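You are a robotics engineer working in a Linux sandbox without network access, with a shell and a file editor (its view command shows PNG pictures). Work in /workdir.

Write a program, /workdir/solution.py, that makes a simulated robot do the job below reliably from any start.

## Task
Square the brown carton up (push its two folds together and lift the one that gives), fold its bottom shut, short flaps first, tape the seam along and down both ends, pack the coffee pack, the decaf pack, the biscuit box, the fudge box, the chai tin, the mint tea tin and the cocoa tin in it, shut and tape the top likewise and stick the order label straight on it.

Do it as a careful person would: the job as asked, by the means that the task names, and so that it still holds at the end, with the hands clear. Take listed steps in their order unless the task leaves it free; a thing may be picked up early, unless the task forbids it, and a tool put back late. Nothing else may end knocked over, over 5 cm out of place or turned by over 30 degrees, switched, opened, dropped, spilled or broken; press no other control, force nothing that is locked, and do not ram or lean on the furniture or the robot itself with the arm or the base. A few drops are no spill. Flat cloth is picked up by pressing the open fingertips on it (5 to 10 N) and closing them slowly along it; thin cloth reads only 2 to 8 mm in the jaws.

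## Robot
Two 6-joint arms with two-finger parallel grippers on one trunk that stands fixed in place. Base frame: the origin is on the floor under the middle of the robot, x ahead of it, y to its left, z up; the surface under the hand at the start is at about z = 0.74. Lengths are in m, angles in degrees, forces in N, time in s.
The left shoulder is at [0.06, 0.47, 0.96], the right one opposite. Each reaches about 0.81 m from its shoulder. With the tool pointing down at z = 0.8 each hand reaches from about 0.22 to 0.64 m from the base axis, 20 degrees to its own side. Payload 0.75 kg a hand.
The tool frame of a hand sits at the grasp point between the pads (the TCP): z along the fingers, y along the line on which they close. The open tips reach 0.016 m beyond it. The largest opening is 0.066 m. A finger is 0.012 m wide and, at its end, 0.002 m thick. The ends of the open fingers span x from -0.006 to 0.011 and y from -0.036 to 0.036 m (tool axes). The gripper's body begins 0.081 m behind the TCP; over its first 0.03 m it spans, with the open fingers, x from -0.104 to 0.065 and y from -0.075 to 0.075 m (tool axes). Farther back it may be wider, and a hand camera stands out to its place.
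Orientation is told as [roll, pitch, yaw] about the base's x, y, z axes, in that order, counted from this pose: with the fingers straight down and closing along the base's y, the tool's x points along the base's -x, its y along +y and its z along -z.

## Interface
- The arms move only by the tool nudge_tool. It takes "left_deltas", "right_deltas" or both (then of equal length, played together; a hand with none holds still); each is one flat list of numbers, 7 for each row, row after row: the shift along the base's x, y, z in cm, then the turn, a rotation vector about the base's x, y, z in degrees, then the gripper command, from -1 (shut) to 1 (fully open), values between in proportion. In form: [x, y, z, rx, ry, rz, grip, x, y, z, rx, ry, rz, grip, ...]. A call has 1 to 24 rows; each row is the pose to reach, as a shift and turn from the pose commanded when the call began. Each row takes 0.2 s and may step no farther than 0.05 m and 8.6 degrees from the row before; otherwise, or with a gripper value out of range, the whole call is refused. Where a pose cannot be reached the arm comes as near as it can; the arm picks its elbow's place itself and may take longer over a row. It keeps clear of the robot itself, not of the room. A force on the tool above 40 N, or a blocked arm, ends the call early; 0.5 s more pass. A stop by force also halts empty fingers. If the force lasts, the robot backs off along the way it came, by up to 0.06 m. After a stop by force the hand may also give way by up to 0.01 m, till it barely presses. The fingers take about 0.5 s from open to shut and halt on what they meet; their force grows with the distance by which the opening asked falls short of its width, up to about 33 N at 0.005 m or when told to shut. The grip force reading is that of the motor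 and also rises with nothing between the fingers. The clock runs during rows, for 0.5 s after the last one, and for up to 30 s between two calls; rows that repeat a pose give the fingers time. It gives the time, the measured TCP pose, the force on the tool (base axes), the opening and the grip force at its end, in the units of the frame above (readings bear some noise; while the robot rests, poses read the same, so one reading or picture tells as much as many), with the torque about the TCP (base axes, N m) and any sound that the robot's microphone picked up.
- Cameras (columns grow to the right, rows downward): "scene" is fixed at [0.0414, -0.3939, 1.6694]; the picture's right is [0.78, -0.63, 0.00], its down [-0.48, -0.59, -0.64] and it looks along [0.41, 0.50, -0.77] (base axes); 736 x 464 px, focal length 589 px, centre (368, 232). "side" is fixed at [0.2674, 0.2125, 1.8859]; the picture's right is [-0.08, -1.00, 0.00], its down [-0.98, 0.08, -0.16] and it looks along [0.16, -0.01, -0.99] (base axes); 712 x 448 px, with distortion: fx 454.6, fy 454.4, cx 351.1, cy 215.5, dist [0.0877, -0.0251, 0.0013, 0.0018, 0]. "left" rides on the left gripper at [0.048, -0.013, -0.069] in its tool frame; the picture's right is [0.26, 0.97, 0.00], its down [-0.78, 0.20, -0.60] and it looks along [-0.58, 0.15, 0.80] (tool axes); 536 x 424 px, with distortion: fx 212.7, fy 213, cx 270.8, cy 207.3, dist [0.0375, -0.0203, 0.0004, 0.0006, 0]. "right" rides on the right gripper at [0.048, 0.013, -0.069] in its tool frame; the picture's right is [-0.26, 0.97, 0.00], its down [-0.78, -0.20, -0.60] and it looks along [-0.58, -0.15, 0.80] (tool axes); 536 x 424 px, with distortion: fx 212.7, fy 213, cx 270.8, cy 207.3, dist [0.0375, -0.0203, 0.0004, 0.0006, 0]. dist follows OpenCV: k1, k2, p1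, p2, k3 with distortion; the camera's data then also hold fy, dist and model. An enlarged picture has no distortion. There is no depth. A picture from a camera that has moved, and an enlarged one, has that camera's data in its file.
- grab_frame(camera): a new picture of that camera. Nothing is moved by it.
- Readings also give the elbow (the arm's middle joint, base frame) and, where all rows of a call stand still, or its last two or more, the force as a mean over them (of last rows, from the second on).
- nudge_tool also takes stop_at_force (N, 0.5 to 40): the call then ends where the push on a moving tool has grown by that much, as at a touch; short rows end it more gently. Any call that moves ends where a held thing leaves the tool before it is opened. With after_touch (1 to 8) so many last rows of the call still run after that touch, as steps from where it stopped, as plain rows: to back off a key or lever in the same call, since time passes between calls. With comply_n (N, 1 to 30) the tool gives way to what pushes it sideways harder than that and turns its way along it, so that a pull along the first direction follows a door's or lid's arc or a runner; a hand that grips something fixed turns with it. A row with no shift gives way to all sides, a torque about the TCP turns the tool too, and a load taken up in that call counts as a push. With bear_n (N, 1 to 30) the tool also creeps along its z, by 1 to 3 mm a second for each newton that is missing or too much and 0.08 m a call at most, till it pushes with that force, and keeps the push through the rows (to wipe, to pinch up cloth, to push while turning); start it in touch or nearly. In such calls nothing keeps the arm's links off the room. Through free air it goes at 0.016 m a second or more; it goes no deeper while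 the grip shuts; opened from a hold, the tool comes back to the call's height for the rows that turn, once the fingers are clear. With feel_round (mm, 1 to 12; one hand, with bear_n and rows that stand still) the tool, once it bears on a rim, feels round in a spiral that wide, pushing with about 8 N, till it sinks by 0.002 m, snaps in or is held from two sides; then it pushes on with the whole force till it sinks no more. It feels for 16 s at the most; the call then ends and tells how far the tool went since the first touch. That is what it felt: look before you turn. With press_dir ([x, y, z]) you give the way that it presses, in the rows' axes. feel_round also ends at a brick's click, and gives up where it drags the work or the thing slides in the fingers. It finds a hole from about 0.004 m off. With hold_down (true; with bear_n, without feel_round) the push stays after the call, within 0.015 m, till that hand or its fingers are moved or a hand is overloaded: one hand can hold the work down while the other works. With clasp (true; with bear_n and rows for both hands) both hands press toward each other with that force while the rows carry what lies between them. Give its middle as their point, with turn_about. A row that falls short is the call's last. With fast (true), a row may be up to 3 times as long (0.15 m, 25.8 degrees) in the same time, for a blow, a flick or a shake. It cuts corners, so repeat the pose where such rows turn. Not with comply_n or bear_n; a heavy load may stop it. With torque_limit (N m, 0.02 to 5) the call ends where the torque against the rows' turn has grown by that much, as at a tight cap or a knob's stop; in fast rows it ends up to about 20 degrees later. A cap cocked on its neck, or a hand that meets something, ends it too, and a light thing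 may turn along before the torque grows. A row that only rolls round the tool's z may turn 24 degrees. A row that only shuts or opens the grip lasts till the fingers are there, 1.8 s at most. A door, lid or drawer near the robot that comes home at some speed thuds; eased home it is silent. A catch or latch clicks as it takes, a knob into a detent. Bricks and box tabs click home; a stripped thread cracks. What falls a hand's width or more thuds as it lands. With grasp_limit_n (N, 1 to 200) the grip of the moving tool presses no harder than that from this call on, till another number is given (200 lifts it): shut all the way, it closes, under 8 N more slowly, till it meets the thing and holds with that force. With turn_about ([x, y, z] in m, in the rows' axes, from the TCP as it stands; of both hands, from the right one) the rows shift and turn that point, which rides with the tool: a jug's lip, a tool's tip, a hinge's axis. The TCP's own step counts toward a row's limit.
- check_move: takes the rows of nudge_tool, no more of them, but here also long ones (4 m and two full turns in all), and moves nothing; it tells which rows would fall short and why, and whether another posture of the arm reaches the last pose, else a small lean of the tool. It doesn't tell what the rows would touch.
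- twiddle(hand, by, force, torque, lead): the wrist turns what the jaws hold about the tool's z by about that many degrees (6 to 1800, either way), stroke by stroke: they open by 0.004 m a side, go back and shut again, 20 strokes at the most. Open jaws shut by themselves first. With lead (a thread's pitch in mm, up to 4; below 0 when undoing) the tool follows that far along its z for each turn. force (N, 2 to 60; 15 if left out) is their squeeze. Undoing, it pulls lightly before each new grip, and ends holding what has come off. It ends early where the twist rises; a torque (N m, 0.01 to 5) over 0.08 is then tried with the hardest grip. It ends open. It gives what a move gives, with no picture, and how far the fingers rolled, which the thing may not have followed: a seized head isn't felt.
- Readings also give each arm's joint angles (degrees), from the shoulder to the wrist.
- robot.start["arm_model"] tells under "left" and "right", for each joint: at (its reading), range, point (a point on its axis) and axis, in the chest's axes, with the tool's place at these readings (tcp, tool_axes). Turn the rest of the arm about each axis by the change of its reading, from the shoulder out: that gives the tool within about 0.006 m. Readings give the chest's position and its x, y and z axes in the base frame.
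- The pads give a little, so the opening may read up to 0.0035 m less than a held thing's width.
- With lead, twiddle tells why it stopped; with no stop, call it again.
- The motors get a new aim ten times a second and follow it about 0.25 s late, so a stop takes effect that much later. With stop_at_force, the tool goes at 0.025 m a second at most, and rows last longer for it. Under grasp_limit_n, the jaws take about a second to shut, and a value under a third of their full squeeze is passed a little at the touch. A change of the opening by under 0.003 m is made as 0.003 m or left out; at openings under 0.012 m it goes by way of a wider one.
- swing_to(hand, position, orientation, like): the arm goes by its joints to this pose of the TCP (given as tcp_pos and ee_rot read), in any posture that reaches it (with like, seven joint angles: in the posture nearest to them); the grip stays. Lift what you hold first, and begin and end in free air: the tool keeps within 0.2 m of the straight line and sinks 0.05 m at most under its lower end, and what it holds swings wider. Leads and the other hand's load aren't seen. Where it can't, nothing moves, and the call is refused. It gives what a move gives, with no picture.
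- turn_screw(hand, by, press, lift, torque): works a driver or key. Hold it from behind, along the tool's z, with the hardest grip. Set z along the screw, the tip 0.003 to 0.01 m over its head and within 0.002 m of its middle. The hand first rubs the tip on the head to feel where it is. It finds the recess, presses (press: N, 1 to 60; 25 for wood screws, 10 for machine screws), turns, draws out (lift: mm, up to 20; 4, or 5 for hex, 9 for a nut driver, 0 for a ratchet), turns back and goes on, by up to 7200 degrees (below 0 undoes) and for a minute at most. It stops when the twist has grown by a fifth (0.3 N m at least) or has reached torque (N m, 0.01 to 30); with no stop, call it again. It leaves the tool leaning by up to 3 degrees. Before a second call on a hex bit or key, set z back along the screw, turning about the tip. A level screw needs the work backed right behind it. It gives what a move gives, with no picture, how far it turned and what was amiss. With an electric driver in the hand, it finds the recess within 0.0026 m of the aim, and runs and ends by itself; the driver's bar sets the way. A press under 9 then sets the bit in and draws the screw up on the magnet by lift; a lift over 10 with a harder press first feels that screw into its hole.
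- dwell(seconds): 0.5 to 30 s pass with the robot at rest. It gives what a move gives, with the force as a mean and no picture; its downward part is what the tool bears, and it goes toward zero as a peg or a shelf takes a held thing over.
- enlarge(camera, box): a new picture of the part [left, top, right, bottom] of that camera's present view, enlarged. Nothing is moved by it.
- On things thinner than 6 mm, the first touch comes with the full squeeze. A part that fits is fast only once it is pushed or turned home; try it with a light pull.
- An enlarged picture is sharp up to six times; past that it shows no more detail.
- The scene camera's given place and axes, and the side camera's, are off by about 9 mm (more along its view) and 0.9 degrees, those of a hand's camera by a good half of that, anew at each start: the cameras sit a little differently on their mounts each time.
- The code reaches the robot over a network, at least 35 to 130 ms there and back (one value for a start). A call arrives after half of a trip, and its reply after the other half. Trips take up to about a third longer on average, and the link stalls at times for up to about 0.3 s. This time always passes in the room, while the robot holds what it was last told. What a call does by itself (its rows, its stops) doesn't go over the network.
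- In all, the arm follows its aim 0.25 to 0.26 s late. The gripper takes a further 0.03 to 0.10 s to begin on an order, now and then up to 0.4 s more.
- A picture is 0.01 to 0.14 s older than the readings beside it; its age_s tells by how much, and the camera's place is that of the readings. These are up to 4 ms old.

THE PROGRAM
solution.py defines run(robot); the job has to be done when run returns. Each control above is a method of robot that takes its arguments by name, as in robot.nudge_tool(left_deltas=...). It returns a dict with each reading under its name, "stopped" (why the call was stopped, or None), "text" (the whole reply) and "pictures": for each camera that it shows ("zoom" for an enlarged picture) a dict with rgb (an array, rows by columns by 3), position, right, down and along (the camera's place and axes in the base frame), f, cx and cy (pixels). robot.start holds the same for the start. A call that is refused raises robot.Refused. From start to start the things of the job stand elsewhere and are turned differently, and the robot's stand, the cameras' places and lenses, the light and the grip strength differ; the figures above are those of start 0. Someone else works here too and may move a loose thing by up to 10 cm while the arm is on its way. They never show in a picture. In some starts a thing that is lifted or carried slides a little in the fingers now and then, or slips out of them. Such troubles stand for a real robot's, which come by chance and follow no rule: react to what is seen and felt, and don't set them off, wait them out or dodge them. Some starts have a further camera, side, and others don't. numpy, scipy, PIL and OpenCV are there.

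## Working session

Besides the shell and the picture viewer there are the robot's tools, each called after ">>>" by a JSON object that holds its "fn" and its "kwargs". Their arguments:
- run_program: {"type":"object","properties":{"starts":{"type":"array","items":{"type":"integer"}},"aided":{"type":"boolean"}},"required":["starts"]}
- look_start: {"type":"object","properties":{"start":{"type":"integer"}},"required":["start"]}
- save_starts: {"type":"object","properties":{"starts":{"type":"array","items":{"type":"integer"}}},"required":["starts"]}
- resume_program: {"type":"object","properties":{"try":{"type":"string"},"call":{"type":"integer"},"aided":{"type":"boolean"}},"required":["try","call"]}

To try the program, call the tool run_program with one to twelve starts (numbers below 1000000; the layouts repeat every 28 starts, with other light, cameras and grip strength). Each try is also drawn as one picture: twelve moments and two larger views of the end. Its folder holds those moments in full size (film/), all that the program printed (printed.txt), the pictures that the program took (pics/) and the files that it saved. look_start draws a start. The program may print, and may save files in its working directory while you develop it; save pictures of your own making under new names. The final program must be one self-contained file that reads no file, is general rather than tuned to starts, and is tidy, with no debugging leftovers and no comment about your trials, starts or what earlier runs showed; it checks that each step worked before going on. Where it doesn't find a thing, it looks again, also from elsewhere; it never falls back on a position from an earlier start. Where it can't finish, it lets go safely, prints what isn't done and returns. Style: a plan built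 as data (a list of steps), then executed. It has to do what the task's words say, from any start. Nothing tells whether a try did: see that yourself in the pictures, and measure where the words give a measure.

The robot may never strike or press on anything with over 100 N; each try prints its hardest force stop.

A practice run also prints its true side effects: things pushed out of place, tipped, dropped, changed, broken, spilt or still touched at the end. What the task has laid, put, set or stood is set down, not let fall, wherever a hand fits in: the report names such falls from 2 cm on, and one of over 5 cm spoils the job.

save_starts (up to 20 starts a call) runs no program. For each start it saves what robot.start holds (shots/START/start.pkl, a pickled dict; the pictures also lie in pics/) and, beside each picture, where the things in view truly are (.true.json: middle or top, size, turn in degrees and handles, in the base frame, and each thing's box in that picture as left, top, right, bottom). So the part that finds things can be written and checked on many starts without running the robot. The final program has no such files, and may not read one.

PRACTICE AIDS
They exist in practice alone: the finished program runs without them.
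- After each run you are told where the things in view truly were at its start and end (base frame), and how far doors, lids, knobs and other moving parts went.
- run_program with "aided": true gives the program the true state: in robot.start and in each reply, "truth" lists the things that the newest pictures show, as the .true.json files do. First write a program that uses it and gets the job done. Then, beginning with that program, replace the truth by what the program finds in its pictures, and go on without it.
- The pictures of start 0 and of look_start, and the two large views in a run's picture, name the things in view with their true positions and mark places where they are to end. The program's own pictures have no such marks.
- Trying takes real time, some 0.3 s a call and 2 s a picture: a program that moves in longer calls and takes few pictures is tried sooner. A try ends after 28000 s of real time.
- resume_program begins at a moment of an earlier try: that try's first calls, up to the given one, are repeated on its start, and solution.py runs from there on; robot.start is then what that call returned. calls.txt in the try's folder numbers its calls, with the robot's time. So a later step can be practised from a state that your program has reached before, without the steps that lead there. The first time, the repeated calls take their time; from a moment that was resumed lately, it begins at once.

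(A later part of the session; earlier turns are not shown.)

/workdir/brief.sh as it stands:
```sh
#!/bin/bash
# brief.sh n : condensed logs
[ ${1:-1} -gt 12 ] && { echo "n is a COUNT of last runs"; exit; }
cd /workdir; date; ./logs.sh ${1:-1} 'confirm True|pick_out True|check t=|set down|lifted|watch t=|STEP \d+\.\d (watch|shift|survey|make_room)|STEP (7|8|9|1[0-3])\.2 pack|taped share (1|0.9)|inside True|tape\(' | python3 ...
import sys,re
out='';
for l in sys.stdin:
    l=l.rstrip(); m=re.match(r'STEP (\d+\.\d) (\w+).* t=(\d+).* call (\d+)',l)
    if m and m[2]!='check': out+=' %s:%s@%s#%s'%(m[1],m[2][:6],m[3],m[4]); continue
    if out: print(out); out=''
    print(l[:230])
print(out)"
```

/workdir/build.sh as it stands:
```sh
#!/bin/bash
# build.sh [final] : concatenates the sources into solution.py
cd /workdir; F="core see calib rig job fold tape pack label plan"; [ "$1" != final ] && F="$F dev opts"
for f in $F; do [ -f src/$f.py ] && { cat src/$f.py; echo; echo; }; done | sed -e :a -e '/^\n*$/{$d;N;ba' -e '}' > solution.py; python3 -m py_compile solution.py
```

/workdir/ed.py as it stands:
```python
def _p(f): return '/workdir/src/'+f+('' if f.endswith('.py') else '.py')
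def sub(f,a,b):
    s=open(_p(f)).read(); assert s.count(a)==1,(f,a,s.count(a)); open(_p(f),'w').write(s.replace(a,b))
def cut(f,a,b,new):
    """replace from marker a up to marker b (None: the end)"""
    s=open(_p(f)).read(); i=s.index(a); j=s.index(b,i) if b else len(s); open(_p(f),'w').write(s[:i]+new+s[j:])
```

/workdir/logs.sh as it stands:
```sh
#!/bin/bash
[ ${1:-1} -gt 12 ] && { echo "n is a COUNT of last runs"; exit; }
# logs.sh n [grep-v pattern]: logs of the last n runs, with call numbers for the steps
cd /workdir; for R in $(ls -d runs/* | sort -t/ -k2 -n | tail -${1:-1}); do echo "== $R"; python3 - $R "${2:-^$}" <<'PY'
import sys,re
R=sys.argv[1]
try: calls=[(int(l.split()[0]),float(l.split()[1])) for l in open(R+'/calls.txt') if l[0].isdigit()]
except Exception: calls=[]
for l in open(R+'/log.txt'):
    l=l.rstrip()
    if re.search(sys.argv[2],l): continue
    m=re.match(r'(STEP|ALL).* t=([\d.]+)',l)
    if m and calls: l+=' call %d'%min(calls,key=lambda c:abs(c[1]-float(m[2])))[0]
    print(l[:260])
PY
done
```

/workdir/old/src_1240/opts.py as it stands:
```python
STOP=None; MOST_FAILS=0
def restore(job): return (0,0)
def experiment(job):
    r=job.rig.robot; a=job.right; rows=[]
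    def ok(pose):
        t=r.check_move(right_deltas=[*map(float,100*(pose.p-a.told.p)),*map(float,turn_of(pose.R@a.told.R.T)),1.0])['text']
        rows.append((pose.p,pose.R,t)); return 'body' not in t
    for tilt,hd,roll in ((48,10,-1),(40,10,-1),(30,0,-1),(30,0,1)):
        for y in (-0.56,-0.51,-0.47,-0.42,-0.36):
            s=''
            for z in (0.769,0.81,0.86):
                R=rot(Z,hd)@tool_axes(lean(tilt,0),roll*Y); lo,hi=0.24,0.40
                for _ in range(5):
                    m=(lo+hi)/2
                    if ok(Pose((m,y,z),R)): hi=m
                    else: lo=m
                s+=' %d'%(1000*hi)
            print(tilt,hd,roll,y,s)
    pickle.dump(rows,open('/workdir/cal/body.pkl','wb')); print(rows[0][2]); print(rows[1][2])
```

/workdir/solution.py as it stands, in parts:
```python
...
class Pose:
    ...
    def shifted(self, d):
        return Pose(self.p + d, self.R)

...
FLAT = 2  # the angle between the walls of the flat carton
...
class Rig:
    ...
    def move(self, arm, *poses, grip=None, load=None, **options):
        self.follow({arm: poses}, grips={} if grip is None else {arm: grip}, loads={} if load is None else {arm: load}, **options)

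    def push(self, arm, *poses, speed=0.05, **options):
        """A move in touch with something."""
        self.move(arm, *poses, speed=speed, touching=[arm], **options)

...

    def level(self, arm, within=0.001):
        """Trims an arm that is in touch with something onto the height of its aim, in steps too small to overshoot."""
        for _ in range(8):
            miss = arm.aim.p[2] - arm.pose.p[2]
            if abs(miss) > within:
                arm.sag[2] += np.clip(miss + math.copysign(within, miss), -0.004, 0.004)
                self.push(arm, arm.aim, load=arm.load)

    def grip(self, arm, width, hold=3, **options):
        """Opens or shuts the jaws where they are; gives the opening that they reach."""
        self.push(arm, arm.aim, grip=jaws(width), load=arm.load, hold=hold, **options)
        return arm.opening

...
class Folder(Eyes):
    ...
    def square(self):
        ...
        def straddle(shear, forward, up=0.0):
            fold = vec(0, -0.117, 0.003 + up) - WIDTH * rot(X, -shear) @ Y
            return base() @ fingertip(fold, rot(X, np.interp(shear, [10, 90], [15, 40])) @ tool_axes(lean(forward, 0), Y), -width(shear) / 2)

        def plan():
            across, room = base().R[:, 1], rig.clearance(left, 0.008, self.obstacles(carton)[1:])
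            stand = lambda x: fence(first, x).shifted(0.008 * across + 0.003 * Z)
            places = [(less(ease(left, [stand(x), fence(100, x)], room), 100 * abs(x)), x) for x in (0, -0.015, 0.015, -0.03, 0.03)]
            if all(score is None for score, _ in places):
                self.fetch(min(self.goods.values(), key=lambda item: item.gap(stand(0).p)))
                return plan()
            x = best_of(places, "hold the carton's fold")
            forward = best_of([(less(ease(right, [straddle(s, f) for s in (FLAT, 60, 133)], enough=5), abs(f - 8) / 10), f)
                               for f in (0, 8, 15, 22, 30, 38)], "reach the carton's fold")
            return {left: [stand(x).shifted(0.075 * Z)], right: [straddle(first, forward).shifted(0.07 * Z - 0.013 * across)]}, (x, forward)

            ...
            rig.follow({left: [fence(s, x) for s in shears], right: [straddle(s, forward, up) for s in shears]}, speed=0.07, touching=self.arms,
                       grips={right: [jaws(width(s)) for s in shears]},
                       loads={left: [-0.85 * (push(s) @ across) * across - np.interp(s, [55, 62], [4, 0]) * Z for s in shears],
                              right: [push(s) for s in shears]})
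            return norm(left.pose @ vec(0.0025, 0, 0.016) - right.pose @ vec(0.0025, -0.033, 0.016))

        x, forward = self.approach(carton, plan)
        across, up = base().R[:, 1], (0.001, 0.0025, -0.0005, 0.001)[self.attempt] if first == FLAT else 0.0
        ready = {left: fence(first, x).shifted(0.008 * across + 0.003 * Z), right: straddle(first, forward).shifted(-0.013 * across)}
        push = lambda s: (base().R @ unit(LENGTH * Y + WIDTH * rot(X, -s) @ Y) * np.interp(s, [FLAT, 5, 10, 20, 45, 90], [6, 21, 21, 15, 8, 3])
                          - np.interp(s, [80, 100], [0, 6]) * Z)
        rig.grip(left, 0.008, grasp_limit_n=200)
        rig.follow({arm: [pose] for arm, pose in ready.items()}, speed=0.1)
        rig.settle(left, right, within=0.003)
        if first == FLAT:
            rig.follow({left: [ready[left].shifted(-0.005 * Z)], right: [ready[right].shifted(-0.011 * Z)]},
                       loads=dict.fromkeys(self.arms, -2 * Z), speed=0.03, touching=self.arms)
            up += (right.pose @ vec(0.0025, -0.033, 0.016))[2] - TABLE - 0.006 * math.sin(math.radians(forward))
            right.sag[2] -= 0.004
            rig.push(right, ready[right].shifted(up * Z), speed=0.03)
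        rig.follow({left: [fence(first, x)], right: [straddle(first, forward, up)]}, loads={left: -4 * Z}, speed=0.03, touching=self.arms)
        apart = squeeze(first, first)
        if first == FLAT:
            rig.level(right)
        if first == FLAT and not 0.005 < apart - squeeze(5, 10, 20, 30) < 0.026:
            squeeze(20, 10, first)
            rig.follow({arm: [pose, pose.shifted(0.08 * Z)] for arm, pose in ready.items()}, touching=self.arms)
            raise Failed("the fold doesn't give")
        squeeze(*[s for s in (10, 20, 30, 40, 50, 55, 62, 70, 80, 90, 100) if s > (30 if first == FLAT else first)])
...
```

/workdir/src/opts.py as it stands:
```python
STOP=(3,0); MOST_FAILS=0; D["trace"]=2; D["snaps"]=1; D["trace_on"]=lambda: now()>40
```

>>> {"fn": "resume_program", "kwargs": {"try": "152_start10", "call": 22, "aided": true}}

```text
start 10: the program ran to its end; ended at 70 s after 105 calls; force stops 0; side effects: none; picture: runs/165_start10/film.png
truly, at the start (base frame, m): brown carton middle [0.45, 0.115, 0.742], turned -90.0 degrees; coffee pack middle [0.318, 0.311, 0.757], turned 126.0 degrees; brown carton inside top [0.405, 0.115, 0.828], turned -90.0 degrees; decaf pack middle [0.425, 0.33, 0.757], turned -92.0 degrees; biscuit box middle [0.677, 0.221, 0.755], turned -89.0 degrees; fudge box middle [0.663, 0.393, 0.754], turned -169.0 degrees; chai tin middle [0.341, 0.417, 0.758], turned -91.0 degrees; mint tea tin middle [0.512, 0.537, 0.758], turned -115.0 degrees; cocoa tin middle [0.43, 0.463, 0.758], turned -116.0 degrees; order label middle [0.695, -0.27, 0.815], turned -90.0 degrees; brown carton back bottom flap middle [0.356, -0.055, 0.752], turned to 0.0 degrees (shut 90.0, open 0.0); brown carton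 front bottom flap middle [0.356, 0.115, 0.742], turned to 0.0 degrees (shut 90.0, open 0.0); brown carton left bottom flap middle [0.36, 0.15, 0.749], turned to 0.0 degrees (shut 90.0, open 0.0); brown carton back wall middle [0.45, -0.055, 0.752], turned to 178.0 degrees (shut 90.0, open 0.0); brown carton left wall middle [0.45, 0.15, 0.749], turned to 2.0 degrees (shut 90.0, open 0.0); brown carton back top flap middle [0.544, -0.055, 0.752], turned to 0.0 degrees (shut 90.0, open 0.0)
truly, at the end (base frame, m): brown carton middle [0.45, 0.122, 0.742], turned -91.0 degrees; coffee pack middle [0.318, 0.311, 0.757], turned 126.0 degrees; brown carton inside top [0.406, 0.123, 0.828], turned -91.0 degrees; decaf pack middle [0.425, 0.33, 0.757], turned -92.0 degrees; biscuit box middle [0.677, 0.221, 0.755], turned -89.0 degrees; fudge box middle [0.663, 0.393, 0.754], turned -169.0 degrees; chai tin middle [0.341, 0.417, 0.758], turned -91.0 degrees; mint tea tin middle [0.512, 0.537, 0.758], turned -115.0 degrees; cocoa tin middle [0.43, 0.463, 0.758], turned -116.0 degrees; order label middle [0.695, -0.27, 0.815], turned -90.0 degrees; brown carton left wall middle [0.451, 0.157, 0.749], turned to 2.0 degrees (shut 90.0, open 0.0); brown carton back wall middle [0.447, -0.048, 0.752], turned to 178.0 degrees (shut 90.0, open 0.0); brown carton left top flap middle [0.541, 0.155, 0.749], turned to 0.0 degrees (shut 90.0, open 0.0); brown carton left bottom flap middle [0.361, 0.159, 0.749], turned to 0.0 degrees (shut 90.0, open 0.0); brown carton back top flap middle [0.541, -0.05, 0.751], turned to 0.1 degrees (shut 90.0, open 0.0); brown carton back bottom flap middle [0.353, -0.046, 0.751], turned to 0.1 degrees (shut 90.0, open 0.0)
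truly, parts that move: brown carton back bottom flap turns from 90 (shut) to 0 (open) degrees: 0 at the start, 0 to 0.1 on the way, 0.1 at the end; brown carton front bottom flap turns from 90 (shut) to 0 (open) degrees: 0 at the start, 0 to 0 on the way, 0 at the end; brown carton left bottom flap turns from 90 (shut) to 0 (open) degrees: 0 at the start, 0 to 0 on the way, 0 at the end; brown carton back wall turns from 90 (shut) to 0 (open) degrees: 178 at the start, 177.9 to 178 on the way, 178 at the end; brown carton left wall turns from 90 (shut) to 0 (open) degrees: 2 at the start, 2 to 2.1 on the way, 2 at the end; brown carton back top flap turns from 90 (shut) to 0 (open) degrees: 0 at the start, 0 to 0.1 on the way, 0.1 at the end; brown carton left top flap turns from 90 (shut) to 0 (open) degrees: 0 at the start, 0 to 0 on the way, 0 at the end
```

```bash
cd /workdir; ./logs.sh 1; ls runs/165*/
```

```text
== runs/165_start10
resume (np.float64(0.0), (2, 0))
STEP 2.0 square  t=29.5 call 22
   t=41.2 l tip(462,248,742) e(1,6,0) F(-8,10,5) r tip(441,-137,757) e(-3,4,-5) F(-5,-8,1) box(450,40,747) x(2,100,0) phi2
   t=42.5 l tip(462,248,742) e(1,6,0) F(-7,10,5) r tip(441,-137,757) e(-3,5,-5) F(-6,-9,2) box(450,40,747) x(2,100,0) phi2
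   t=43.6 r tip(440,-138,757) e(-4,3,-5) F(-3,-6,-2) box(450,39,747) x(2,100,0) phi2
   t=44.9 r tip(439,-139,757) e(-4,3,-5) F(0,-5,-5) box(449,38,747) x(2,100,0) phi2
   t=46.0 r tip(439,-139,757) e(-5,2,-5) F(1,-3,-7) box(449,38,747) x(2,100,0) phi2
   t=47.2 r tip(438,-140,758) e(-6,2,-4) F(2,-2,-8) box(449,37,748) x(3,100,0) phi2
   t=48.3 r tip(438,-140,761) e(-6,1,-1) F(1,-3,-8) box(448,37,749) x(3,100,-1) phi2
   t=49.6 l tip(462,245,743) e(1,3,0) F(-6,13,4) r tip(440,-139,773) e(-4,2,8) F(-3,-12,1) box(449,37,755) x(2,100,-4) phi2
   t=51.0 l tip(462,244,743) e(1,2,0) F(-4,16,5) r tip(440,-139,775) e(-3,2,7) F(-4,-16,2) box(450,37,756) x(2,100,-4) phi2
   t=52.4 l tip(462,244,743) e(1,2,0) F(-4,20,6) r tip(440,-138,778) e(-4,2,7) F(-2,-20,2) box(450,37,757) x(2,100,-5) phi2
   t=53.7 l tip(462,244,743) e(1,2,0) F(-4,22,6) r tip(440,-137,792) e(-3,1,7) F(-3,-23,2) box(450,38,764) x(2,100,-8) phi2
   t=55.1 l tip(462,245,743) e(1,3,0) F(-5,19,3) r tip(443,-135,813) e(-1,-1,7) F(-2,-19,6) box(452,40,774) x(1,99,-13) phi2
   t=56.5 l tip(462,245,742) e(1,3,0) F(-6,16,2) r tip(444,-133,832) e(0,-5,7) F(-4,-20,5) box(452,41,783) x(1,98,-18) phi2
   t=57.8 l tip(463,246,742) e(2,5,0) F(-4,13,2) r tip(449,-129,852) e(5,-9,7) F(-5,-20,5) box(455,44,792) x(0,98,-22) phi2
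   t=59.3 l tip(463,246,742) e(2,4,0) F(-2,16,2) r tip(448,-131,840) e(4,-3,14) F(4,-12,-6) box(454,43,787) x(1,98,-19) phi2
   t=60.6 l tip(463,246,742) e(2,4,0) F(-3,18,5) r tip(444,-133,821) e(0,1,15) F(2,-14,-6) box(452,41,778) x(1,99,-15) phi2
   t=62.0 l tip(463,246,742) e(2,4,0) F(-3,22,6) r tip(440,-134,800) e(-4,4,15) F(0,-18,-6) box(450,40,769) x(2,99,-10) phi2
   t=63.4 l tip(463,246,742) e(2,5,-1) F(-5,17,3) r tip(439,-136,792) e(-5,4,14) F(1,-12,-4) box(450,40,765) x(2,100,-9) phi2
   t=64.7 l tip(463,246,742) e(2,5,-1) F(-4,13,3) r tip(440,-136,785) e(-4,4,14) F(1,-9,-4) box(450,39,760) x(2,100,-7) phi2
   t=66.0 l tip(463,246,742) e(2,4,0) F(-4,9,2) r tip(441,-138,777) e(-3,2,15) F(2,-3,-5) box(451,38,757) x(2,100,-5) phi2
   t=67.5 l tip(458,246,742) e(-3,-1,-2) F(3,1,-1) r tip(441,-147,772) e(-3,3,13) F(6,4,-1) box(449,37,747) x(2,100,0) phi2
   t=68.8 l tip(463,251,784) e(2,1,-2) F(-1,1,1) r tip(446,-156,810) e(2,-2,12) F(-2,-3,3) box(449,37,747) x(2,100,0) phi2
   t=70.0 l tip(464,251,822) e(2,2,-3) F(-1,0,1) r tip(448,-156,850) e(4,-2,12) F(-2,-2,3) box(449,37,747) x(2,100,0) phi2
   FAILED t=70.0 | l p(466,256,838) e(2,2,-3) r0.6 F(0,-1,-4) o7.2 | r p(449,-160,865) e(4,-2,12) r0.8 F(0,0,-4) o66.0
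    est (445,29,747) y-0 sh2 U(0,0,0,0) | err(-4,-8,-1) 0.7 up(10,0,0) phi2
quit: the fold doesn't give
calls.txt
film
film.png
log.txt
pics
printed.txt
s0041.png
s0042.png
s0043.png
s0044.png
s0046.png
s0047.png
s0048.png
s0049.png
s0051.png
s0052.png
s0053.png
s0055.png
s0056.png
s0057.png
s0059.png
s0060.png
s0062.png
s0063.png
s0064.png
s0066.png
s0067.png
s0068.png
s0070.png
solution.py
v0033_confirm.pkl
v0070_fail.pkl
```

```bash
cd /workdir; cat > /tmp/e.py <<'E'
from ed import *
cut('rig','    def level(self','    def grip(self','')
sub('fold','''            right.sag[2] -= 0.004
            rig.push(right, ready[right].shifted(up * Z), speed=0.03)
''','''            for gap in (0.026, 0.02, 0.014, 0.008):
                rig.move(right, straddle(first, forward, up).shifted(-gap * across), speed=0.03)
''')
sub('fold','''        if first == FLAT:
            rig.level(right)
''','')
sub('fold','straddle(first, forward).shifted(-0.013 * across)}','straddle(first, forward).shifted(-0.026 * across)}')
sub('fold','shifted(0.07 * Z - 0.013 * across)','shifted(0.07 * Z - 0.026 * across)')
E
./py /tmp/e.py; echo 'STOP=(3,0); MOST_FAILS=0; D["tips"]=(2,0)' > src/opts.py; ./build.sh; grep -c "0.026" solution.py
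```

```text
5
```

>>> {"fn": "resume_program", "kwargs": {"try": "152_start10", "call": 22, "aided": true}}

```text
start 10: the program ran to its end; ended at 77 s after 30 calls; force stops 0; side effects: none; picture: runs/166_start10/film.png
truly, at the start (base frame, m): brown carton middle [0.45, 0.115, 0.742], turned -90.0 degrees; coffee pack middle [0.318, 0.311, 0.757], turned 126.0 degrees; brown carton inside top [0.405, 0.115, 0.828], turned -90.0 degrees; decaf pack middle [0.425, 0.33, 0.757], turned -92.0 degrees; biscuit box middle [0.677, 0.221, 0.755], turned -89.0 degrees; fudge box middle [0.663, 0.393, 0.754], turned -169.0 degrees; chai tin middle [0.341, 0.417, 0.758], turned -91.0 degrees; mint tea tin middle [0.512, 0.537, 0.758], turned -115.0 degrees; cocoa tin middle [0.43, 0.463, 0.758], turned -116.0 degrees; order label middle [0.695, -0.27, 0.815], turned -90.0 degrees; brown carton back bottom flap middle [0.356, -0.055, 0.752], turned to 0.0 degrees (shut 90.0, open 0.0); brown carton front bottom flap middle [0.356, 0.115, 0.742], turned to 0.0 degrees (shut 90.0, open 0.0); brown carton left bottom flap middle [0.36, 0.15, 0.749], turned to 0.0 degrees (shut 90.0, open 0.0); brown carton back wall middle [0.45, -0.055, 0.752], turned to 178.0 degrees (shut 90.0, open 0.0); brown carton left wall middle [0.45, 0.15, 0.749], turned to 2.0 degrees (shut 90.0, open 0.0); brown carton back top flap middle [0.544, -0.055, 0.752], turned to 0.0 degrees (shut 90.0, open 0.0)
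truly, at the end (base frame, m): brown carton middle [0.446, 0.053, 0.742], turned -90.0 degrees; coffee pack middle [0.319, 0.327, 0.757], turned 131.0 degrees; brown carton inside top [0.402, 0.053, 0.828], turned -90.0 degrees; decaf pack middle [0.425, 0.33, 0.757], turned -92.0 degrees; biscuit box middle [0.677, 0.221, 0.755], turned -89.0 degrees; fudge box middle [0.663, 0.393, 0.754], turned -169.0 degrees; chai tin middle [0.341, 0.417, 0.758], turned -91.0 degrees; mint tea tin middle [0.512, 0.537, 0.758], turned -115.0 degrees; cocoa tin middle [0.43, 0.463, 0.758], turned -116.0 degrees; order label middle [0.695, -0.27, 0.815], turned -90.0 degrees; brown carton back bottom flap middle [0.353, 0.061, 0.915], turned to -0.0 degrees (shut 90.0, open 0.0); brown carton right bottom flap middle [0.355, -0.065, 0.828], turned to 0.0 degrees (shut 90.0, open 0.0); brown carton back wall middle [0.446, 0.06, 0.915], turned to 87.6 degrees (shut 90.0, open 0.0); brown carton right wall middle [0.445, -0.065, 0.829], turned to 92.4 degrees (shut 90.0, open 0.0); brown carton back top flap middle [0.54, 0.059, 0.915], turned to 0.0 degrees (shut 90.0, open 0.0); brown carton right top flap middle [0.535, -0.066, 0.828], turned to 0.0 degrees (shut 90.0, open 0.0)
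truly, parts that move: brown carton back bottom flap turns from 90 (shut) to 0 (open) degrees: 0 at the start, 0 to 0 on the way, -0 at the end; brown carton front bottom flap turns from 90 (shut) to 0 (open) degrees: 0 at the start, 0 to 0 on the way, 0 at the end; brown carton left bottom flap turns from 90 (shut) to 0 (open) degrees: 0 at the start, 0 to 2.1 on the way, 1.3 at the end; brown carton back wall turns from 90 (shut) to 0 (open) degrees: 178 at the start, 45 to 178 on the way, 87.6 at the end; brown carton left wall turns from 90 (shut) to 0 (open) degrees: 2 at the start, 2 to 135 on the way, 92.4 at the end; brown carton back top flap turns from 90 (shut) to 0 (open) degrees: 0 at the start, 0 to 0 on the way, 0 at the end; brown carton left top flap turns from 90 (shut) to 0 (open) degrees: 0 at the start, 0 to 0 on the way, -0 at the end; brown carton front top flap turns from 90 (shut) to 0 (open) degrees: 0 at the start, 0 to 0 on the way, 0 at the end
```

```bash
cd /workdir; ./logs.sh 1
```

```text
== runs/166_start10
resume (np.float64(0.0), (2, 0))
STEP 2.0 square  t=29.5 call 22
     t=31.6 l(457,218,827) F(-4,2,2) r(441,-200,821) F(7,3,-1) 450.2
     t=32.4 l(461,218,829) F(-7,2,1) r(444,-199,822) F(-4,-4,0) 448.8
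     t=33.1 l(461,218,829) F(-6,2,0) r(444,-200,821) F(-5,-4,-1) 449.9
     t=34.8 l(462,251,819) F(-3,1,-2) r(445,-200,821) F(-5,-3,-1) 450.9
     t=36.1 l(460,251,747) F(2,-1,-2) r(441,-198,749) F(3,2,-6) 449.8
     t=37.1 l(461,252,742) F(0,1,6) r(442,-199,744) F(-8,-6,14) 450.5
     t=38.2 l(461,252,742) F(-3,3,10) r(443,-199,749) F(-2,-2,5) 451.4
     t=39.0 l(461,252,742) F(-2,2,8) r(444,-194,753) F(-3,-2,4) 446.3
     t=39.9 l(461,252,742) F(-3,1,8) r(444,-186,757) F(-4,-3,-1) 438.1
     t=40.6 l(461,252,742) F(-2,2,9) r(444,-181,754) F(-5,-4,-1) 432.8
     t=41.6 l(461,251,742) F(-14,9,11) r(444,-174,753) F(-5,-4,0) 425.7
     t=42.7 l(462,249,742) F(-7,11,5) r(440,-168,753) F(-6,-9,0) 418.0
     t=46.1 l(463,248,742) F(-6,14,1) r(443,-151,827) F(-5,-16,6) 408.1
     t=50.4 l(461,249,805) F(0,1,2) r(452,35,923) F(0,-3,9) 258.4
     t=52.0 l(464,391,865) F(-1,1,-3) r(452,35,923) F(-1,-2,8) 383.4
     t=54.4 l(465,392,866) F(0,2,-3) r(452,119,879) F(-6,-11,13) 298.4
     t=65.5 l(466,393,868) F(1,1,-2) r(445,-8,916) F(4,2,6) 427.3
     t=66.5 l(466,393,868) F(1,1,-1) r(440,-47,957) F(5,4,-2) 471.5
     t=72.9 l(399,232,1167) F(-2,1,2) r(372,-33,1128) F(-3,-4,-1) 240.9
     t=76.1 l(387,329,1089) F(7,0,3) r(362,-109,1082) F(4,3,0) 439.1
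   watch t=76 m0.99 q0.67 n4 est (442,58,829) y-1 sh93 U(0,0,0,0) | err(-5,1,0) -0.3 up(10,0,0) phi92
STEP 3.0 stop t=76.1 call 48
```

```bash
cd /workdir; echo 'STOP=None; MOST_FAILS=3; D["verbose"]=0' > src/opts.py; ./build.sh; cp -r src old/src_1300; tail -2 solution.py; rm -f states/*.pkl.tmp; ls states | wc -l
```

```text
STOP=None; MOST_FAILS=3; D["verbose"]=0
707
```

>>> {"fn": "run_program", "kwargs": {"starts": [10,11,12,32,33], "aided": true}}

```text
start 10: the program ran to its end; ended at 428 s after 268 calls; force stops 0; side effects: none; picture: runs/167_start10/film.png
truly, at the start (base frame, m): brown carton middle [0.45, 0.115, 0.742], turned -90.0 degrees; coffee pack middle [0.318, 0.311, 0.757], turned 126.0 degrees; brown carton inside top [0.405, 0.115, 0.828], turned -90.0 degrees; decaf pack middle [0.425, 0.33, 0.757], turned -92.0 degrees; biscuit box middle [0.677, 0.221, 0.755], turned -89.0 degrees; fudge box middle [0.663, 0.393, 0.754], turned -169.0 degrees; chai tin middle [0.341, 0.417, 0.758], turned -91.0 degrees; mint tea tin middle [0.512, 0.537, 0.758], turned -115.0 degrees; cocoa tin middle [0.43, 0.463, 0.758], turned -116.0 degrees; order label middle [0.695, -0.27, 0.815], turned -90.0 degrees; brown carton back bottom flap middle [0.356, -0.055, 0.752], turned to 0.0 degrees (shut 90.0, open 0.0); brown carton front bottom flap middle [0.356, 0.115, 0.742], turned to 0.0 degrees (shut 90.0, open 0.0); brown carton left bottom flap middle [0.36, 0.15, 0.749], turned to 0.0 degrees (shut 90.0, open 0.0); brown carton back wall middle [0.45, -0.055, 0.752], turned to 178.0 degrees (shut 90.0, open 0.0); brown carton left wall middle [0.45, 0.15, 0.749], turned to 2.0 degrees (shut 90.0, open 0.0); brown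 carton back top flap middle [0.544, -0.055, 0.752], turned to 0.0 degrees (shut 90.0, open 0.0)
truly, at the end (base frame, m): brown carton middle [0.393, 0.041, 0.863], turned -115.0 degrees; coffee pack middle [0.319, 0.325, 0.757], turned 130.0 degrees; brown carton inside top [0.316, -0.019, 0.867], turned -115.0 degrees; decaf pack middle [0.425, 0.33, 0.757], turned -92.0 degrees; biscuit box middle [0.677, 0.221, 0.755], turned -89.0 degrees; fudge box middle [0.663, 0.393, 0.754], turned -169.0 degrees; chai tin middle [0.341, 0.417, 0.758], turned -91.0 degrees; mint tea tin middle [0.512, 0.537, 0.758], turned -115.0 degrees; cocoa tin middle [0.43, 0.463, 0.758], turned -116.0 degrees; order label middle [0.695, -0.27, 0.815], turned -90.0 degrees; brown carton left wall middle [0.359, -0.034, 0.985], turned to 87.9 degrees (shut 90.0, open 0.0); brown carton left bottom flap middle [0.318, -0.015, 0.942], turned to 92.6 degrees (shut 90.0, open 0.0); brown carton left top flap middle [0.44, -0.072, 0.985], turned to 0.0 degrees (shut 90.0, open 0.0); brown carton front bottom flap middle [0.33, 0.023, 0.865], turned to 90.3 degrees (shut 90.0, open 0.0); brown carton back wall middle [0.32, -0.116, 0.864], turned to 92.1 degrees (shut 90.0, open 0.0); brown carton back bottom flap middle [0.293, -0.056, 0.862], turned to 90.3 degrees (shut 90.0, open 0.0)
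truly, parts that move: brown carton back bottom flap turns from 90 (shut) to 0 (open) degrees: 0 at the start, -2 to 90.4 on the way, 90.3 at the end; brown carton front bottom flap turns from 90 (shut) to 0 (open) degrees: 0 at the start, 0 to 90.4 on the way, 90.3 at the end; brown carton left bottom flap turns from 90 (shut) to 0 (open) degrees: 0 at the start, 0 to 155.3 on the way, 92.6 at the end; brown carton back wall turns from 90 (shut) to 0 (open) degrees: 178 at the start, 45 to 178 on the way, 92.1 at the end; brown carton left wall turns from 90 (shut) to 0 (open) degrees: 2 at the start, 2 to 135 on the way, 87.9 at the end; brown carton back top flap turns from 90 (shut) to 0 (open) degrees: 0 at the start, -0.1 to 0.1 on the way, -0.1 at the end; brown carton front top flap turns from 90 (shut) to 0 (open) degrees: 0 at the start, 0 to 1.6 on the way, 1.1 at the end; brown carton left top flap turns from 90 (shut) to 0 (open) degrees: 0 at the start, 0 to 0 on the way, 0 at the end

start 11: the program ran to its end; ended at 1080 s after 686 calls; force stops 0; side effects: none; picture: runs/167_start11/film.png
truly, at the start (base frame, m): brown carton middle [0.45, -0.085, 0.742], turned -90.0 degrees; coffee pack middle [0.471, 0.331, 0.757], turned -152.0 degrees; brown carton inside top [0.405, -0.085, 0.828], turned -90.0 degrees; decaf pack middle [0.344, 0.332, 0.757], turned 161.0 degrees; biscuit box middle [0.667, -0.175, 0.755], turned 141.0 degrees; fudge box middle [0.679, 0.134, 0.754], turned -100.0 degrees; chai tin middle [0.315, 0.248, 0.758], turned -9.0 degrees; mint tea tin middle [0.387, 0.203, 0.758], turned -152.0 degrees; cocoa tin middle [0.542, 0.08, 0.758], turned -92.0 degrees; order label middle [0.695, -0.47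, 0.815], turned -90.0 degrees; brown carton back bottom flap middle [0.356, -0.255, 0.752], turned to 0.0 degrees (shut 90.0, open 0.0); brown carton back wall middle [0.45, -0.255, 0.752], turned to 178.0 degrees (shut 90.0, open 0.0); brown carton right bottom flap middle [0.36, -0.29, 0.745], turned to -0.0 degrees (shut 90.0, open 0.0); brown carton front bottom flap middle [0.356, -0.085, 0.742], turned to 0.0 degrees (shut 90.0, open 0.0); brown carton right wall middle [0.45, -0.29, 0.745], turned to 2.0 degrees (shut 90.0, open 0.0); brown carton left bottom flap middle [0.36, -0.05, 0.749], turned to 0.0 degrees (shut 90.0, open 0.0)
truly, at the end (base frame, m): brown carton middle [0.424, 0.035, 0.792], turned -22.0 degrees; coffee pack middle [0.37, 0.027, 0.764], turned 160.0 degrees; brown carton inside top [0.392, -0.046, 0.748], turned -22.0 degrees; decaf pack middle [0.461, -0.01, 0.764], turned -20.0 degrees; biscuit box middle [0.326, -0.086, 0.763], turned -23.0 degrees; fudge box middle [0.407, -0.115, 0.775], turned -29.0 degrees; chai tin middle [0.449, -0.067, 0.765], turned 158.0 degrees; cocoa tin middle [0.349, -0.028, 0.765], turned 156.0 degrees; order label middle [0.376, -0.086, 0.845], turned -112.0 degrees; brown carton back top flap middle [0.378, -0.087, 0.843], turned to 90.2 degrees (shut 90.0, open 0.0); brown carton front top flap middle [0.408, -0.005, 0.843], turned to 90.2 degrees (shut 90.0, open 0.0); brown carton left top flap middle [0.32, -0.016, 0.839], turned to 90.0 degrees (shut 90.0, open 0.0); brown carton back wall middle [0.361, -0.127, 0.792], turned to 91.1 degrees (shut 90.0, open 0.0); brown carton right top flap middle [0.465, -0.077, 0.839], turned to 90.0 degrees (shut 90.0, open 0.0); brown carton left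 wall middle [0.28, 0.0, 0.792], turned to 88.9 degrees (shut 90.0, open 0.0); brown carton right wall middle [0.506, -0.093, 0.792], turned to 88.9 degrees (shut 90.0, open 0.0)
truly, parts that move: brown carton back bottom flap turns from 90 (shut) to 0 (open) degrees: 0 at the start, -0.4 to 90.5 on the way, 90 at the end; brown carton back wall turns from 90 (shut) to 0 (open) degrees: 178 at the start, 45 to 178 on the way, 91.1 at the end; brown carton right bottom flap turns from 90 (shut) to 0 (open) degrees: -0 at the start, -0 to 152.5 on the way, 89.7 at the end; brown carton front bottom flap turns from 90 (shut) to 0 (open) degrees: 0 at the start, 0 to 90.4 on the way, 90 at the end; brown carton right wall turns from 90 (shut) to 0 (open) degrees: 2 at the start, 2 to 135 on the way, 88.9 at the end; brown carton left bottom flap turns from 90 (shut) to 0 (open) degrees: 0 at the start, 0 to 154.2 on the way, 89.7 at the end; brown carton left top flap turns from 90 (shut) to 0 (open) degrees: 0 at the start, -0.1 to 129.4 on the way, 90 at the end; brown carton left wall turns from 90 (shut) to 0 (open) degrees: 2 at the start, 2 to 135 on the way, 88.9 at the end

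start 12: the program ran to its end; ended at 1046 s after 665 calls; force stops 0; side effects: none; picture: runs/167_start12/film.png
truly, at the start (base frame, m): brown carton middle [0.404, -0.045, 0.742], turned -87.0 degrees; coffee pack middle [0.385, 0.144, 0.757], turned -180.0 degrees; brown carton inside top [0.359, -0.047, 0.828], turned -87.0 degrees; decaf pack middle [0.41, 0.262, 0.757], turned -63.0 degrees; biscuit box middle [0.572, 0.379, 0.755], turned 175.0 degrees; fudge box middle [0.581, 0.043, 0.754], turned 75.0 degrees; chai tin middle [0.292, 0.344, 0.758], turned -31.0 degrees; mint tea tin middle [0.555, 0.261, 0.758], turned -97.0 degrees; cocoa tin middle [0.501, 0.178, 0.758], turned 166.0 degrees; order label middle [0.758, -0.345, 0.815], turned -107.0 degrees; brown carton left bottom flap middle [0.312, -0.014, 0.749], turned to 0.0 degrees (shut 90.0, open 0.0); brown carton front bottom flap middle [0.31, -0.05, 0.742], turned to 0.0 degrees (shut 90.0, open 0.0); brown carton left wall middle [0.402, -0.01, 0.749], turned to 2.0 degrees (shut 90.0, open 0.0); brown carton back bottom flap middle [0.319, -0.219, 0.752], turned to 0.0 degrees (shut 90.0, open 0.0); brown carton back wall middle [0.412, -0.215, 0.752], turned to 178.0 degrees (shut 90.0, open 0.0); brown carton left top flap middle [0.492, -0.005, 0.749], turned to 0.0 degrees (shut 90.0, open 0.0)
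truly, at the end (base frame, m): brown carton middle [0.424, 0.031, 0.792], turned -21.0 degrees; coffee pack middle [0.367, 0.025, 0.764], turned 159.0 degrees; brown carton inside top [0.393, -0.05, 0.748], turned -21.0 degrees; decaf pack middle [0.467, -0.013, 0.764], turned -21.0 degrees; biscuit box middle [0.327, -0.088, 0.762], turned 156.0 degrees; fudge box middle [0.425, -0.129, 0.761], turned 159.0 degrees; chai tin middle [0.448, -0.074, 0.765], turned 69.0 degrees; mint tea tin middle [0.402, -0.056, 0.761], turned 162.0 degrees; cocoa tin middle [0.347, -0.034, 0.765], turned 160.0 degrees; order label middle [0.376, -0.089, 0.845], turned -110.0 degrees; brown carton back top flap middle [0.382, -0.092, 0.843], turned to 90.2 degrees (shut 90.0, open 0.0); brown carton front top flap middle [0.408, -0.009, 0.843], turned to 90.2 degrees (shut 90.0, open 0.0); brown carton right top flap middle [0.468, -0.08, 0.839], turned to 90.0 degrees (shut 90.0, open 0.0); brown carton back wall middle [0.367, -0.133, 0.792], turned to 91.8 degrees (shut 90.0, open 0.0); brown carton left top flap middle [0.322, -0.022, 0.839], turned to 90.0 degrees (shut 90.0, open 0.0); red tape gun middle [0.415, -0.475, 0.769], turned 10.0 degrees
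truly, parts that move: brown carton left bottom flap turns from 90 (shut) to 0 (open) degrees: 0 at the start, 0 to 154.9 on the way, 89.7 at the end; brown carton front bottom flap turns from 90 (shut) to 0 (open) degrees: 0 at the start, 0 to 90.4 on the way, 90 at the end; brown carton left wall turns from 90 (shut) to 0 (open) degrees: 2 at the start, 2 to 135 on the way, 88.2 at the end; brown carton back bottom flap turns from 90 (shut) to 0 (open) degrees: 0 at the start, -4.5 to 90.4 on the way, 90 at the end; brown carton back wall turns from 90 (shut) to 0 (open) degrees: 178 at the start, 45 to 178 on the way, 91.8 at the end; brown carton left top flap turns from 90 (shut) to 0 (open) degrees: 0 at the start, 0 to 129.5 on the way, 90 at the end; brown carton front top flap turns from 90 (shut) to 0 (open) degrees: 0 at the start, -0.1 to 90.3 on the way, 90.2 at the end; brown carton back top flap turns from 90 (shut) to 0 (open) degrees: 0 at the start, -0.7 to 90.3 on the way, 90.2 at the end

start 32: the program ran to its end; ended at 1037 s after 672 calls; force stops 0; side effects: none; picture: runs/167_start32/film.png
truly, at the start (base frame, m): brown carton middle [0.4, -0.085, 0.742], turned -90.0 degrees; coffee pack middle [0.304, 0.172, 0.757], turned -114.0 degrees; brown carton inside top [0.355, -0.085, 0.828], turned -90.0 degrees; decaf pack middle [0.42, 0.333, 0.757], turned 74.0 degrees; biscuit box middle [0.461, 0.151, 0.755], turned 24.0 degrees; fudge box middle [0.603, -0.041, 0.754], turned -148.0 degrees; chai tin middle [0.575, 0.096, 0.758], turned 164.0 degrees; mint tea tin middle [0.5, 0.245, 0.758], turned 106.0 degrees; cocoa tin middle [0.618, 0.211, 0.758], turned 14.0 degrees; order label middle [0.645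, -0.47, 0.815], turned -90.0 degrees; brown carton back bottom flap middle [0.306, -0.255, 0.752], turned to 0.0 degrees (shut 90.0, open 0.0); brown carton front bottom flap middle [0.306, -0.085, 0.742], turned to 0.0 degrees (shut 90.0, open 0.0); brown carton left bottom flap middle [0.31, -0.05, 0.749], turned to 0.0 degrees (shut 90.0, open 0.0); brown carton back wall middle [0.4, -0.255, 0.752], turned to 178.0 degrees (shut 90.0, open 0.0); brown carton left wall middle [0.4, -0.05, 0.749], turned to 2.0 degrees (shut 90.0, open 0.0); brown carton back top flap middle [0.494, -0.255, 0.752], turned to 0.0 degrees (shut 90.0, open 0.0)
truly, at the end (base frame, m): brown carton middle [0.422, 0.029, 0.792], turned -22.0 degrees; coffee pack middle [0.367, 0.021, 0.764], turned 161.0 degrees; brown carton inside top [0.389, -0.051, 0.748], turned -22.0 degrees; decaf pack middle [0.464, -0.016, 0.764], turned -22.0 degrees; biscuit box middle [0.326, -0.091, 0.762], turned -21.0 degrees; fudge box middle [0.43, -0.132, 0.761], turned 161.0 degrees; chai tin middle [0.44, -0.074, 0.765], turned 158.0 degrees; mint tea tin middle [0.391, -0.053, 0.761], turned 65.0 degrees; cocoa tin middle [0.34, -0.033, 0.765], turned 160.0 degrees; order label middle [0.378, -0.096, 0.845], turned -112.0 degrees; brown carton back top flap middle [0.378, -0.094, 0.843], turned to 90.2 degrees (shut 90.0, open 0.0); brown carton front top flap middle [0.406, -0.011, 0.843], turned to 90.2 degrees (shut 90.0, open 0.0); brown carton right top flap middle [0.464, -0.083, 0.839], turned to 90.0 degrees (shut 90.0, open 0.0); brown carton back wall middle [0.362, -0.134, 0.792], turned to 92.1 degrees (shut 90.0, open 0.0); brown carton left top flap middle [0.32, -0.021, 0.839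], turned to 90.0 degrees (shut 90.0, open 0.0); brown carton right wall middle [0.505, -0.099, 0.792], turned to 87.9 degrees (shut 90.0, open 0.0)
truly, parts that move: brown carton back bottom flap turns from 90 (shut) to 0 (open) degrees: 0 at the start, -3.5 to 90.4 on the way, 90 at the end; brown carton front bottom flap turns from 90 (shut) to 0 (open) degrees: 0 at the start, 0 to 90.4 on the way, 90 at the end; brown carton left bottom flap turns from 90 (shut) to 0 (open) degrees: 0 at the start, 0 to 154.2 on the way, 89.7 at the end; brown carton back wall turns from 90 (shut) to 0 (open) degrees: 178 at the start, 45 to 178 on the way, 92.1 at the end; brown carton left wall turns from 90 (shut) to 0 (open) degrees: 2 at the start, 2 to 135 on the way, 87.9 at the end; brown carton back top flap turns from 90 (shut) to 0 (open) degrees: 0 at the start, -0.6 to 90.3 on the way, 90.2 at the end; brown carton left top flap turns from 90 (shut) to 0 (open) degrees: 0 at the start, 0 to 129.5 on the way, 90 at the end; brown carton front top flap turns from 90 (shut) to 0 (open) degrees: 0 at the start, 0 to 90.3 on the way, 90.2 at the end

start 33: the program ran to its end; ended at 933 s after 603 calls; force stops 2, the hardest at 40 N; side effects: coffee pack was let fall 4 cm into its place; picture: runs/167_start33/film.png
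truly, at the start (base frame, m): brown carton middle [0.404, 0.021, 0.742], turned -68.0 degrees; coffee pack middle [0.341, 0.291, 0.757], turned -17.0 degrees; brown carton inside top [0.363, 0.004, 0.828], turned -68.0 degrees; decaf pack middle [0.584, 0.496, 0.757], turned 74.0 degrees; biscuit box middle [0.338, 0.536, 0.755], turned -69.0 degrees; fudge box middle [0.477, 0.249, 0.754], turned 46.0 degrees; chai tin middle [0.311, 0.382, 0.758], turned -159.0 degrees; mint tea tin middle [0.62, 0.116, 0.758], turned -107.0 degrees; cocoa tin middle [0.423, 0.418, 0.758], turned -43.0 degrees; order label middle [0.686, -0.287, 0.815], turned -70.0 degrees; brown carton left bottom flap middle [0.308, 0.019, 0.749], turned to 0.0 degrees (shut 90.0, open 0.0); brown carton front bottom flap middle [0.317, -0.015, 0.742], turned to 0.0 degrees (shut 90.0, open 0.0); brown carton left wall middle [0.391, 0.053, 0.749], turned to 2.0 degrees (shut 90.0, open 0.0); brown carton back bottom flap middle [0.381, -0.172, 0.752], turned to 0.0 degrees (shut 90.0, open 0.0); brown carton left top flap middle [0.474, 0.087, 0.749], turned to 0.0 degrees (shut 90.0, open 0.0); brown carton front top flap middle [0.491, 0.056, 0.742], turned to 0.0 degrees (shut 90.0, open 0.0)
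truly, at the end (base frame, m): brown carton middle [0.422, 0.027, 0.792], turned -21.0 degrees; coffee pack middle [0.382, 0.014, 0.764], turned -21.0 degrees; brown carton inside top [0.391, -0.054, 0.748], turned -21.0 degrees; decaf pack middle [0.475, -0.023, 0.764], turned -22.0 degrees; biscuit box middle [0.325, -0.092, 0.762], turned -26.0 degrees; fudge box middle [0.427, -0.134, 0.761], turned -21.0 degrees; chai tin middle [0.445, -0.077, 0.765], turned 68.0 degrees; mint tea tin middle [0.399, -0.057, 0.761], turned -111.0 degrees; cocoa tin middle [0.351, -0.04, 0.765], turned -21.0 degrees; order label middle [0.376, -0.096, 0.845], turned -111.0 degrees; brown carton back top flap middle [0.381, -0.097, 0.843], turned to 90.2 degrees (shut 90.0, open 0.0); brown carton front top flap middle [0.406, -0.013, 0.843], turned to 90.2 degrees (shut 90.0, open 0.0); brown carton back wall middle [0.366, -0.137, 0.792], turned to 92.0 degrees (shut 90.0, open 0.0); brown carton left top flap middle [0.321, -0.026, 0.839], turned to 90.0 degrees (shut 90.0, open 0.0); brown carton right top flap middle [0.467, -0.084, 0.839], turned to 90.0 degrees (shut 90.0, open 0.0); red tape gun middle [0.412, -0.379, 0.769], turned 6.0 degrees
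truly, parts that move: brown carton left bottom flap turns from 90 (shut) to 0 (open) degrees: 0 at the start, 0 to 154.3 on the way, 89.7 at the end; brown carton front bottom flap turns from 90 (shut) to 0 (open) degrees: 0 at the start, -0.7 to 90.4 on the way, 90 at the end; brown carton left wall turns from 90 (shut) to 0 (open) degrees: 2 at the start, 2 to 135 on the way, 88 at the end; brown carton back bottom flap turns from 90 (shut) to 0 (open) degrees: 0 at the start, -1.2 to 90.4 on the way, 90 at the end; brown carton left top flap turns from 90 (shut) to 0 (open) degrees: 0 at the start, 0 to 129.5 on the way, 90 at the end; brown carton front top flap turns from 90 (shut) to 0 (open) degrees: 0 at the start, -0.4 to 90.3 on the way, 90.2 at the end; brown carton back top flap turns from 90 (shut) to 0 (open) degrees: 0 at the start, -0.5 to 90.3 on the way, 90.2 at the end; brown carton back wall turns from 90 (shut) to 0 (open) degrees: 178 at the start, 45 to 178 on the way, 92 at the end
```

```bash
cd /workdir; ./brief.sh 5
```

```text
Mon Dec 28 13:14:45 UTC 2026
== runs/167_start10
 2.0:square@29#22 3.0:stand_@98#51 4.1:fold_s@129#67 5.1:fold_l@181#98 5.2:take_g@209#112 5.3:tape@221#122
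  >> t=271.6 heard: snap
 5.4:put_gu@276#169 6.0:turn_o@306#187
   FAILED t=350.7 | l p(231,59,1125) e(-2,-2,0) r1.0 F(1,-8,2) o66.0 | r p(257,-160,1137) e(-1,0,3) r0.9 F(3,6,3) o66.0
    est (395,-48,793) y-18 sh92 U(0,0,0,0) | err(38,-10,-71) -84.0 up(9,-4,0) phi88 bB=90 fB=90 lB=93
turn the carton over: the carton isn't as it should be
turn the carton over: the carton isn't as it should be
turn the carton over: the carton isn't as it should be
turn the carton over: the carton isn't as it should be
NOT DONE turn the carton over
== runs/167_start11
   spare place cocoa tin (515,200,60)
 2.0:square@75#40 3.0:stand_@123#66 4.1:fold_s@153#81 5.1:fold_l@203#111 5.2:take_g@228#125 5.3:tape@244#136
  >> t=299.6 heard: snap
 5.4:put_gu@305#184 6.0:turn_o@343#203
   taped share 0.04
  >> t=462.9 left hand out of reach, approached as far as the arm can: row 5 (row 5: joint 6 at its end (1 is at the shoulder); short by 0.008 m and 2.0 degrees)
   FAILED t=462.9 | l p(454,-65,903) e(0,0,0) r0.0 F(-8,15,-2) o47.9 | r p(391,-317,1077) e(0,0,0) r0.0 F(0,0,0) o65.7
    est (393,-54,793) y-55 sh88 U(-1,2,1,-2) | err(-2,-3,0) -0.0 up(0,0,10) phi89 fB=90 rB=91
pack the decaf pack: a pose was out of reach
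   spare place decaf pack (365,350,0)
   recovered t=492
STEP 8.3 check false t=494.2 call 304
   turn biscuit box (668,-180,-40)
   turned t=563 (616,-260,-39)
   turn fudge box (680,132,79)
   turned t=625 (610,247,81)
 14.2:fold_s@801#513 15.0:trap_s@833#529 16.1:fold_l@883#565 16.2:take_g@911#581 16.3:tape@927#591
  >> t=974.5 heard: snap, rip
  >> t=977.6 heard: snap
 16.4:put_gu@982#632 17.0:take_l@1019#651 17.1:stick_@1036#662
   labelled True label at(-1,-39,1) yaw 0.3 tilt 0 est (392,-50,793) y-22 sh89 U(82,83,83,82) | err(-1,-4,1) 0.0 up(0,0,10) phi89 bT=90 fT=90 lT=90 rT=90
ALL DONE t=1079 real 1126 call 682
== runs/167_start12
 2.0:square@30#22 3.0:stand_@104#50 4.1:fold_s@134#66 5.1:fold_l@186#97 5.2:take_g@210#109 5.3:tape@226#120
  >> t=281.2 heard: snap
 5.4:put_gu@286#166 6.0:turn_o@325#185
   taped share 0.00
   spare place coffee pack (315,175,30)
  >> t=497.9 stopped in row 6 (left hand): the held thing left the tool; the commanded pose is now the measured one
   FAILED t=497.9 | l p(575,374,871) e(0,0,0) r0.0 F(6,-2,1) o20.2 | r p(325,-302,1070) e(0,0,0) r0.0 F(-1,1,0) o65.9
    est (391,-47,793) y-55 sh88 U(-2,1,1,-1) | err(-2,-1,1) -0.5 up(0,0,10) phi88
pack the biscuit box: stopped in row 6 (left hand): the held thing left the tool; the commanded pose is now the measured one
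   recovered t=513
STEP 9.3 check false t=516.4 call 315
   turn fudge box (580,40,75)
   turned t=585 (538,75,75)
   pick_out False q0.00 mint(52,15,2)
   confirm False q0.00 mint(52,15,2)
 14.2:fold_s@772#487 15.0:trap_s@803#504 16.1:fold_l@854#538 16.2:take_g@882#553 16.3:tape@899#564
  >> t=952.0 heard: snap, rip, snap, rip
  >> t=954.2 heard: snap
 16.4:put_gu@959#611 17.0:take_l@996#630 17.1:stick_@1014#643
   labelled True label at(-2,-40,1) yaw 1.6 tilt 0 est (393,-52,793) y-22 sh87 U(87,86,85,90) | err(-3,-2,1) -0.7 up(0,0,10) phi88 bT=90 fT=90 lT=90 rT=90
ALL DONE t=1046 real 1089 call 662
== runs/167_start32
   pick_out False q0.15 coff none
   spare place fudge box (615,-275,0)
 2.0:square@97#56 3.0:stand_@146#81 4.1:fold_s@175#96 5.1:fold_l@226#127 5.2:take_g@249#140 5.3:tape@264#150
  >> t=317.9 heard: snap
 5.4:put_gu@322#197
  >> t=327.8 right hand out of reach, approached as far as the arm can: row 18 (row 18: the arm can't take that pose from this posture; short by 0.007 m and 1.0 degrees)
   FAILED t=327.8 | l p(420,82,1021) e(0,0,0) r0.0 F(2,-1,-2) o65.8 | r p(-55,-326,1343) e(0,0,0) r0.0 F(2,0,-1) o21.7
    est (394,-49,877) y-18 sh93 U(86,87,89,90) | err(3,-1,1) 0.1 up(0,0,-10) phi88 bB=90 fB=90 lB=93 rB=92
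shut and tape the bottom: a pose was out of reach
  >> t=335.8 right hand out of reach, approached as far as the arm can: row 1 (row 1: the arm can't take that pose from this posture; short by 0.034 m and 6.0 degrees)
shut and tape the bottom: a pose was out of reach
   recovered t=365
 6.0:turn_o@380#232
   taped share 0.04
   spare place cocoa tin (565,250,60)
 14.2:fold_s@770#495 15.0:trap_s@801#512 16.1:fold_l@851#547 16.2:take_g@877#561 16.3:tape@894#572
  >> t=943.7 heard: snap, rip
  >> t=945.8 heard: snap
 16.4:put_gu@950#618 17.0:take_l@988#638 17.1:stick_@1005#650
   labelled True label at(1,-47,1) yaw 0.3 tilt 0 est (395,-52,793) y-22 sh87 U(88,86,84,87) | err(3,0,1) -0.1 up(0,0,10) phi88 bT=90 fT=90 lT=90 rT=90
ALL DONE t=1036 real 1082 call 668
== runs/167_start33
 2.0:square@30#22
  >> t=66.8 stopped in row 3 (left hand): the force on the tool passed its limit at 40 N (the readings are from after the stop); the commanded pose is now the measured one
  >> t=70.0 stopped in row 8 (left hand): the force on the tool passed its limit at 40 N (the readings are from after the stop); the commanded pose is now the measured one
 3.0:stand_@104#52 4.1:fold_s@137#68 5.1:fold_l@188#99 5.2:take_g@212#111 5.3:tape@225#121
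  >> t=275.4 heard: snap
 5.4:put_gu@280#167 6.0:turn_o@311#186
   taped share 0.00
 14.2:fold_s@666#431 15.0:trap_s@698#448 16.1:fold_l@748#481 16.2:take_g@776#497 16.3:tape@787#506
  >> t=836.1 heard: snap, rip
  >> t=838.3 heard: snap
 16.4:put_gu@843#552 17.0:take_l@872#570 17.1:stick_@890#580
   labelled True label at(-4,-45,1) yaw 0.6 tilt 0 est (396,-55,793) y-22 sh86 U(88,91,88,89) | err(2,0,1) -0.9 up(0,0,10) phi88 bT=90 fT=90 lT=90 rT=90
ALL DONE t=933 real 1006 call 600
```

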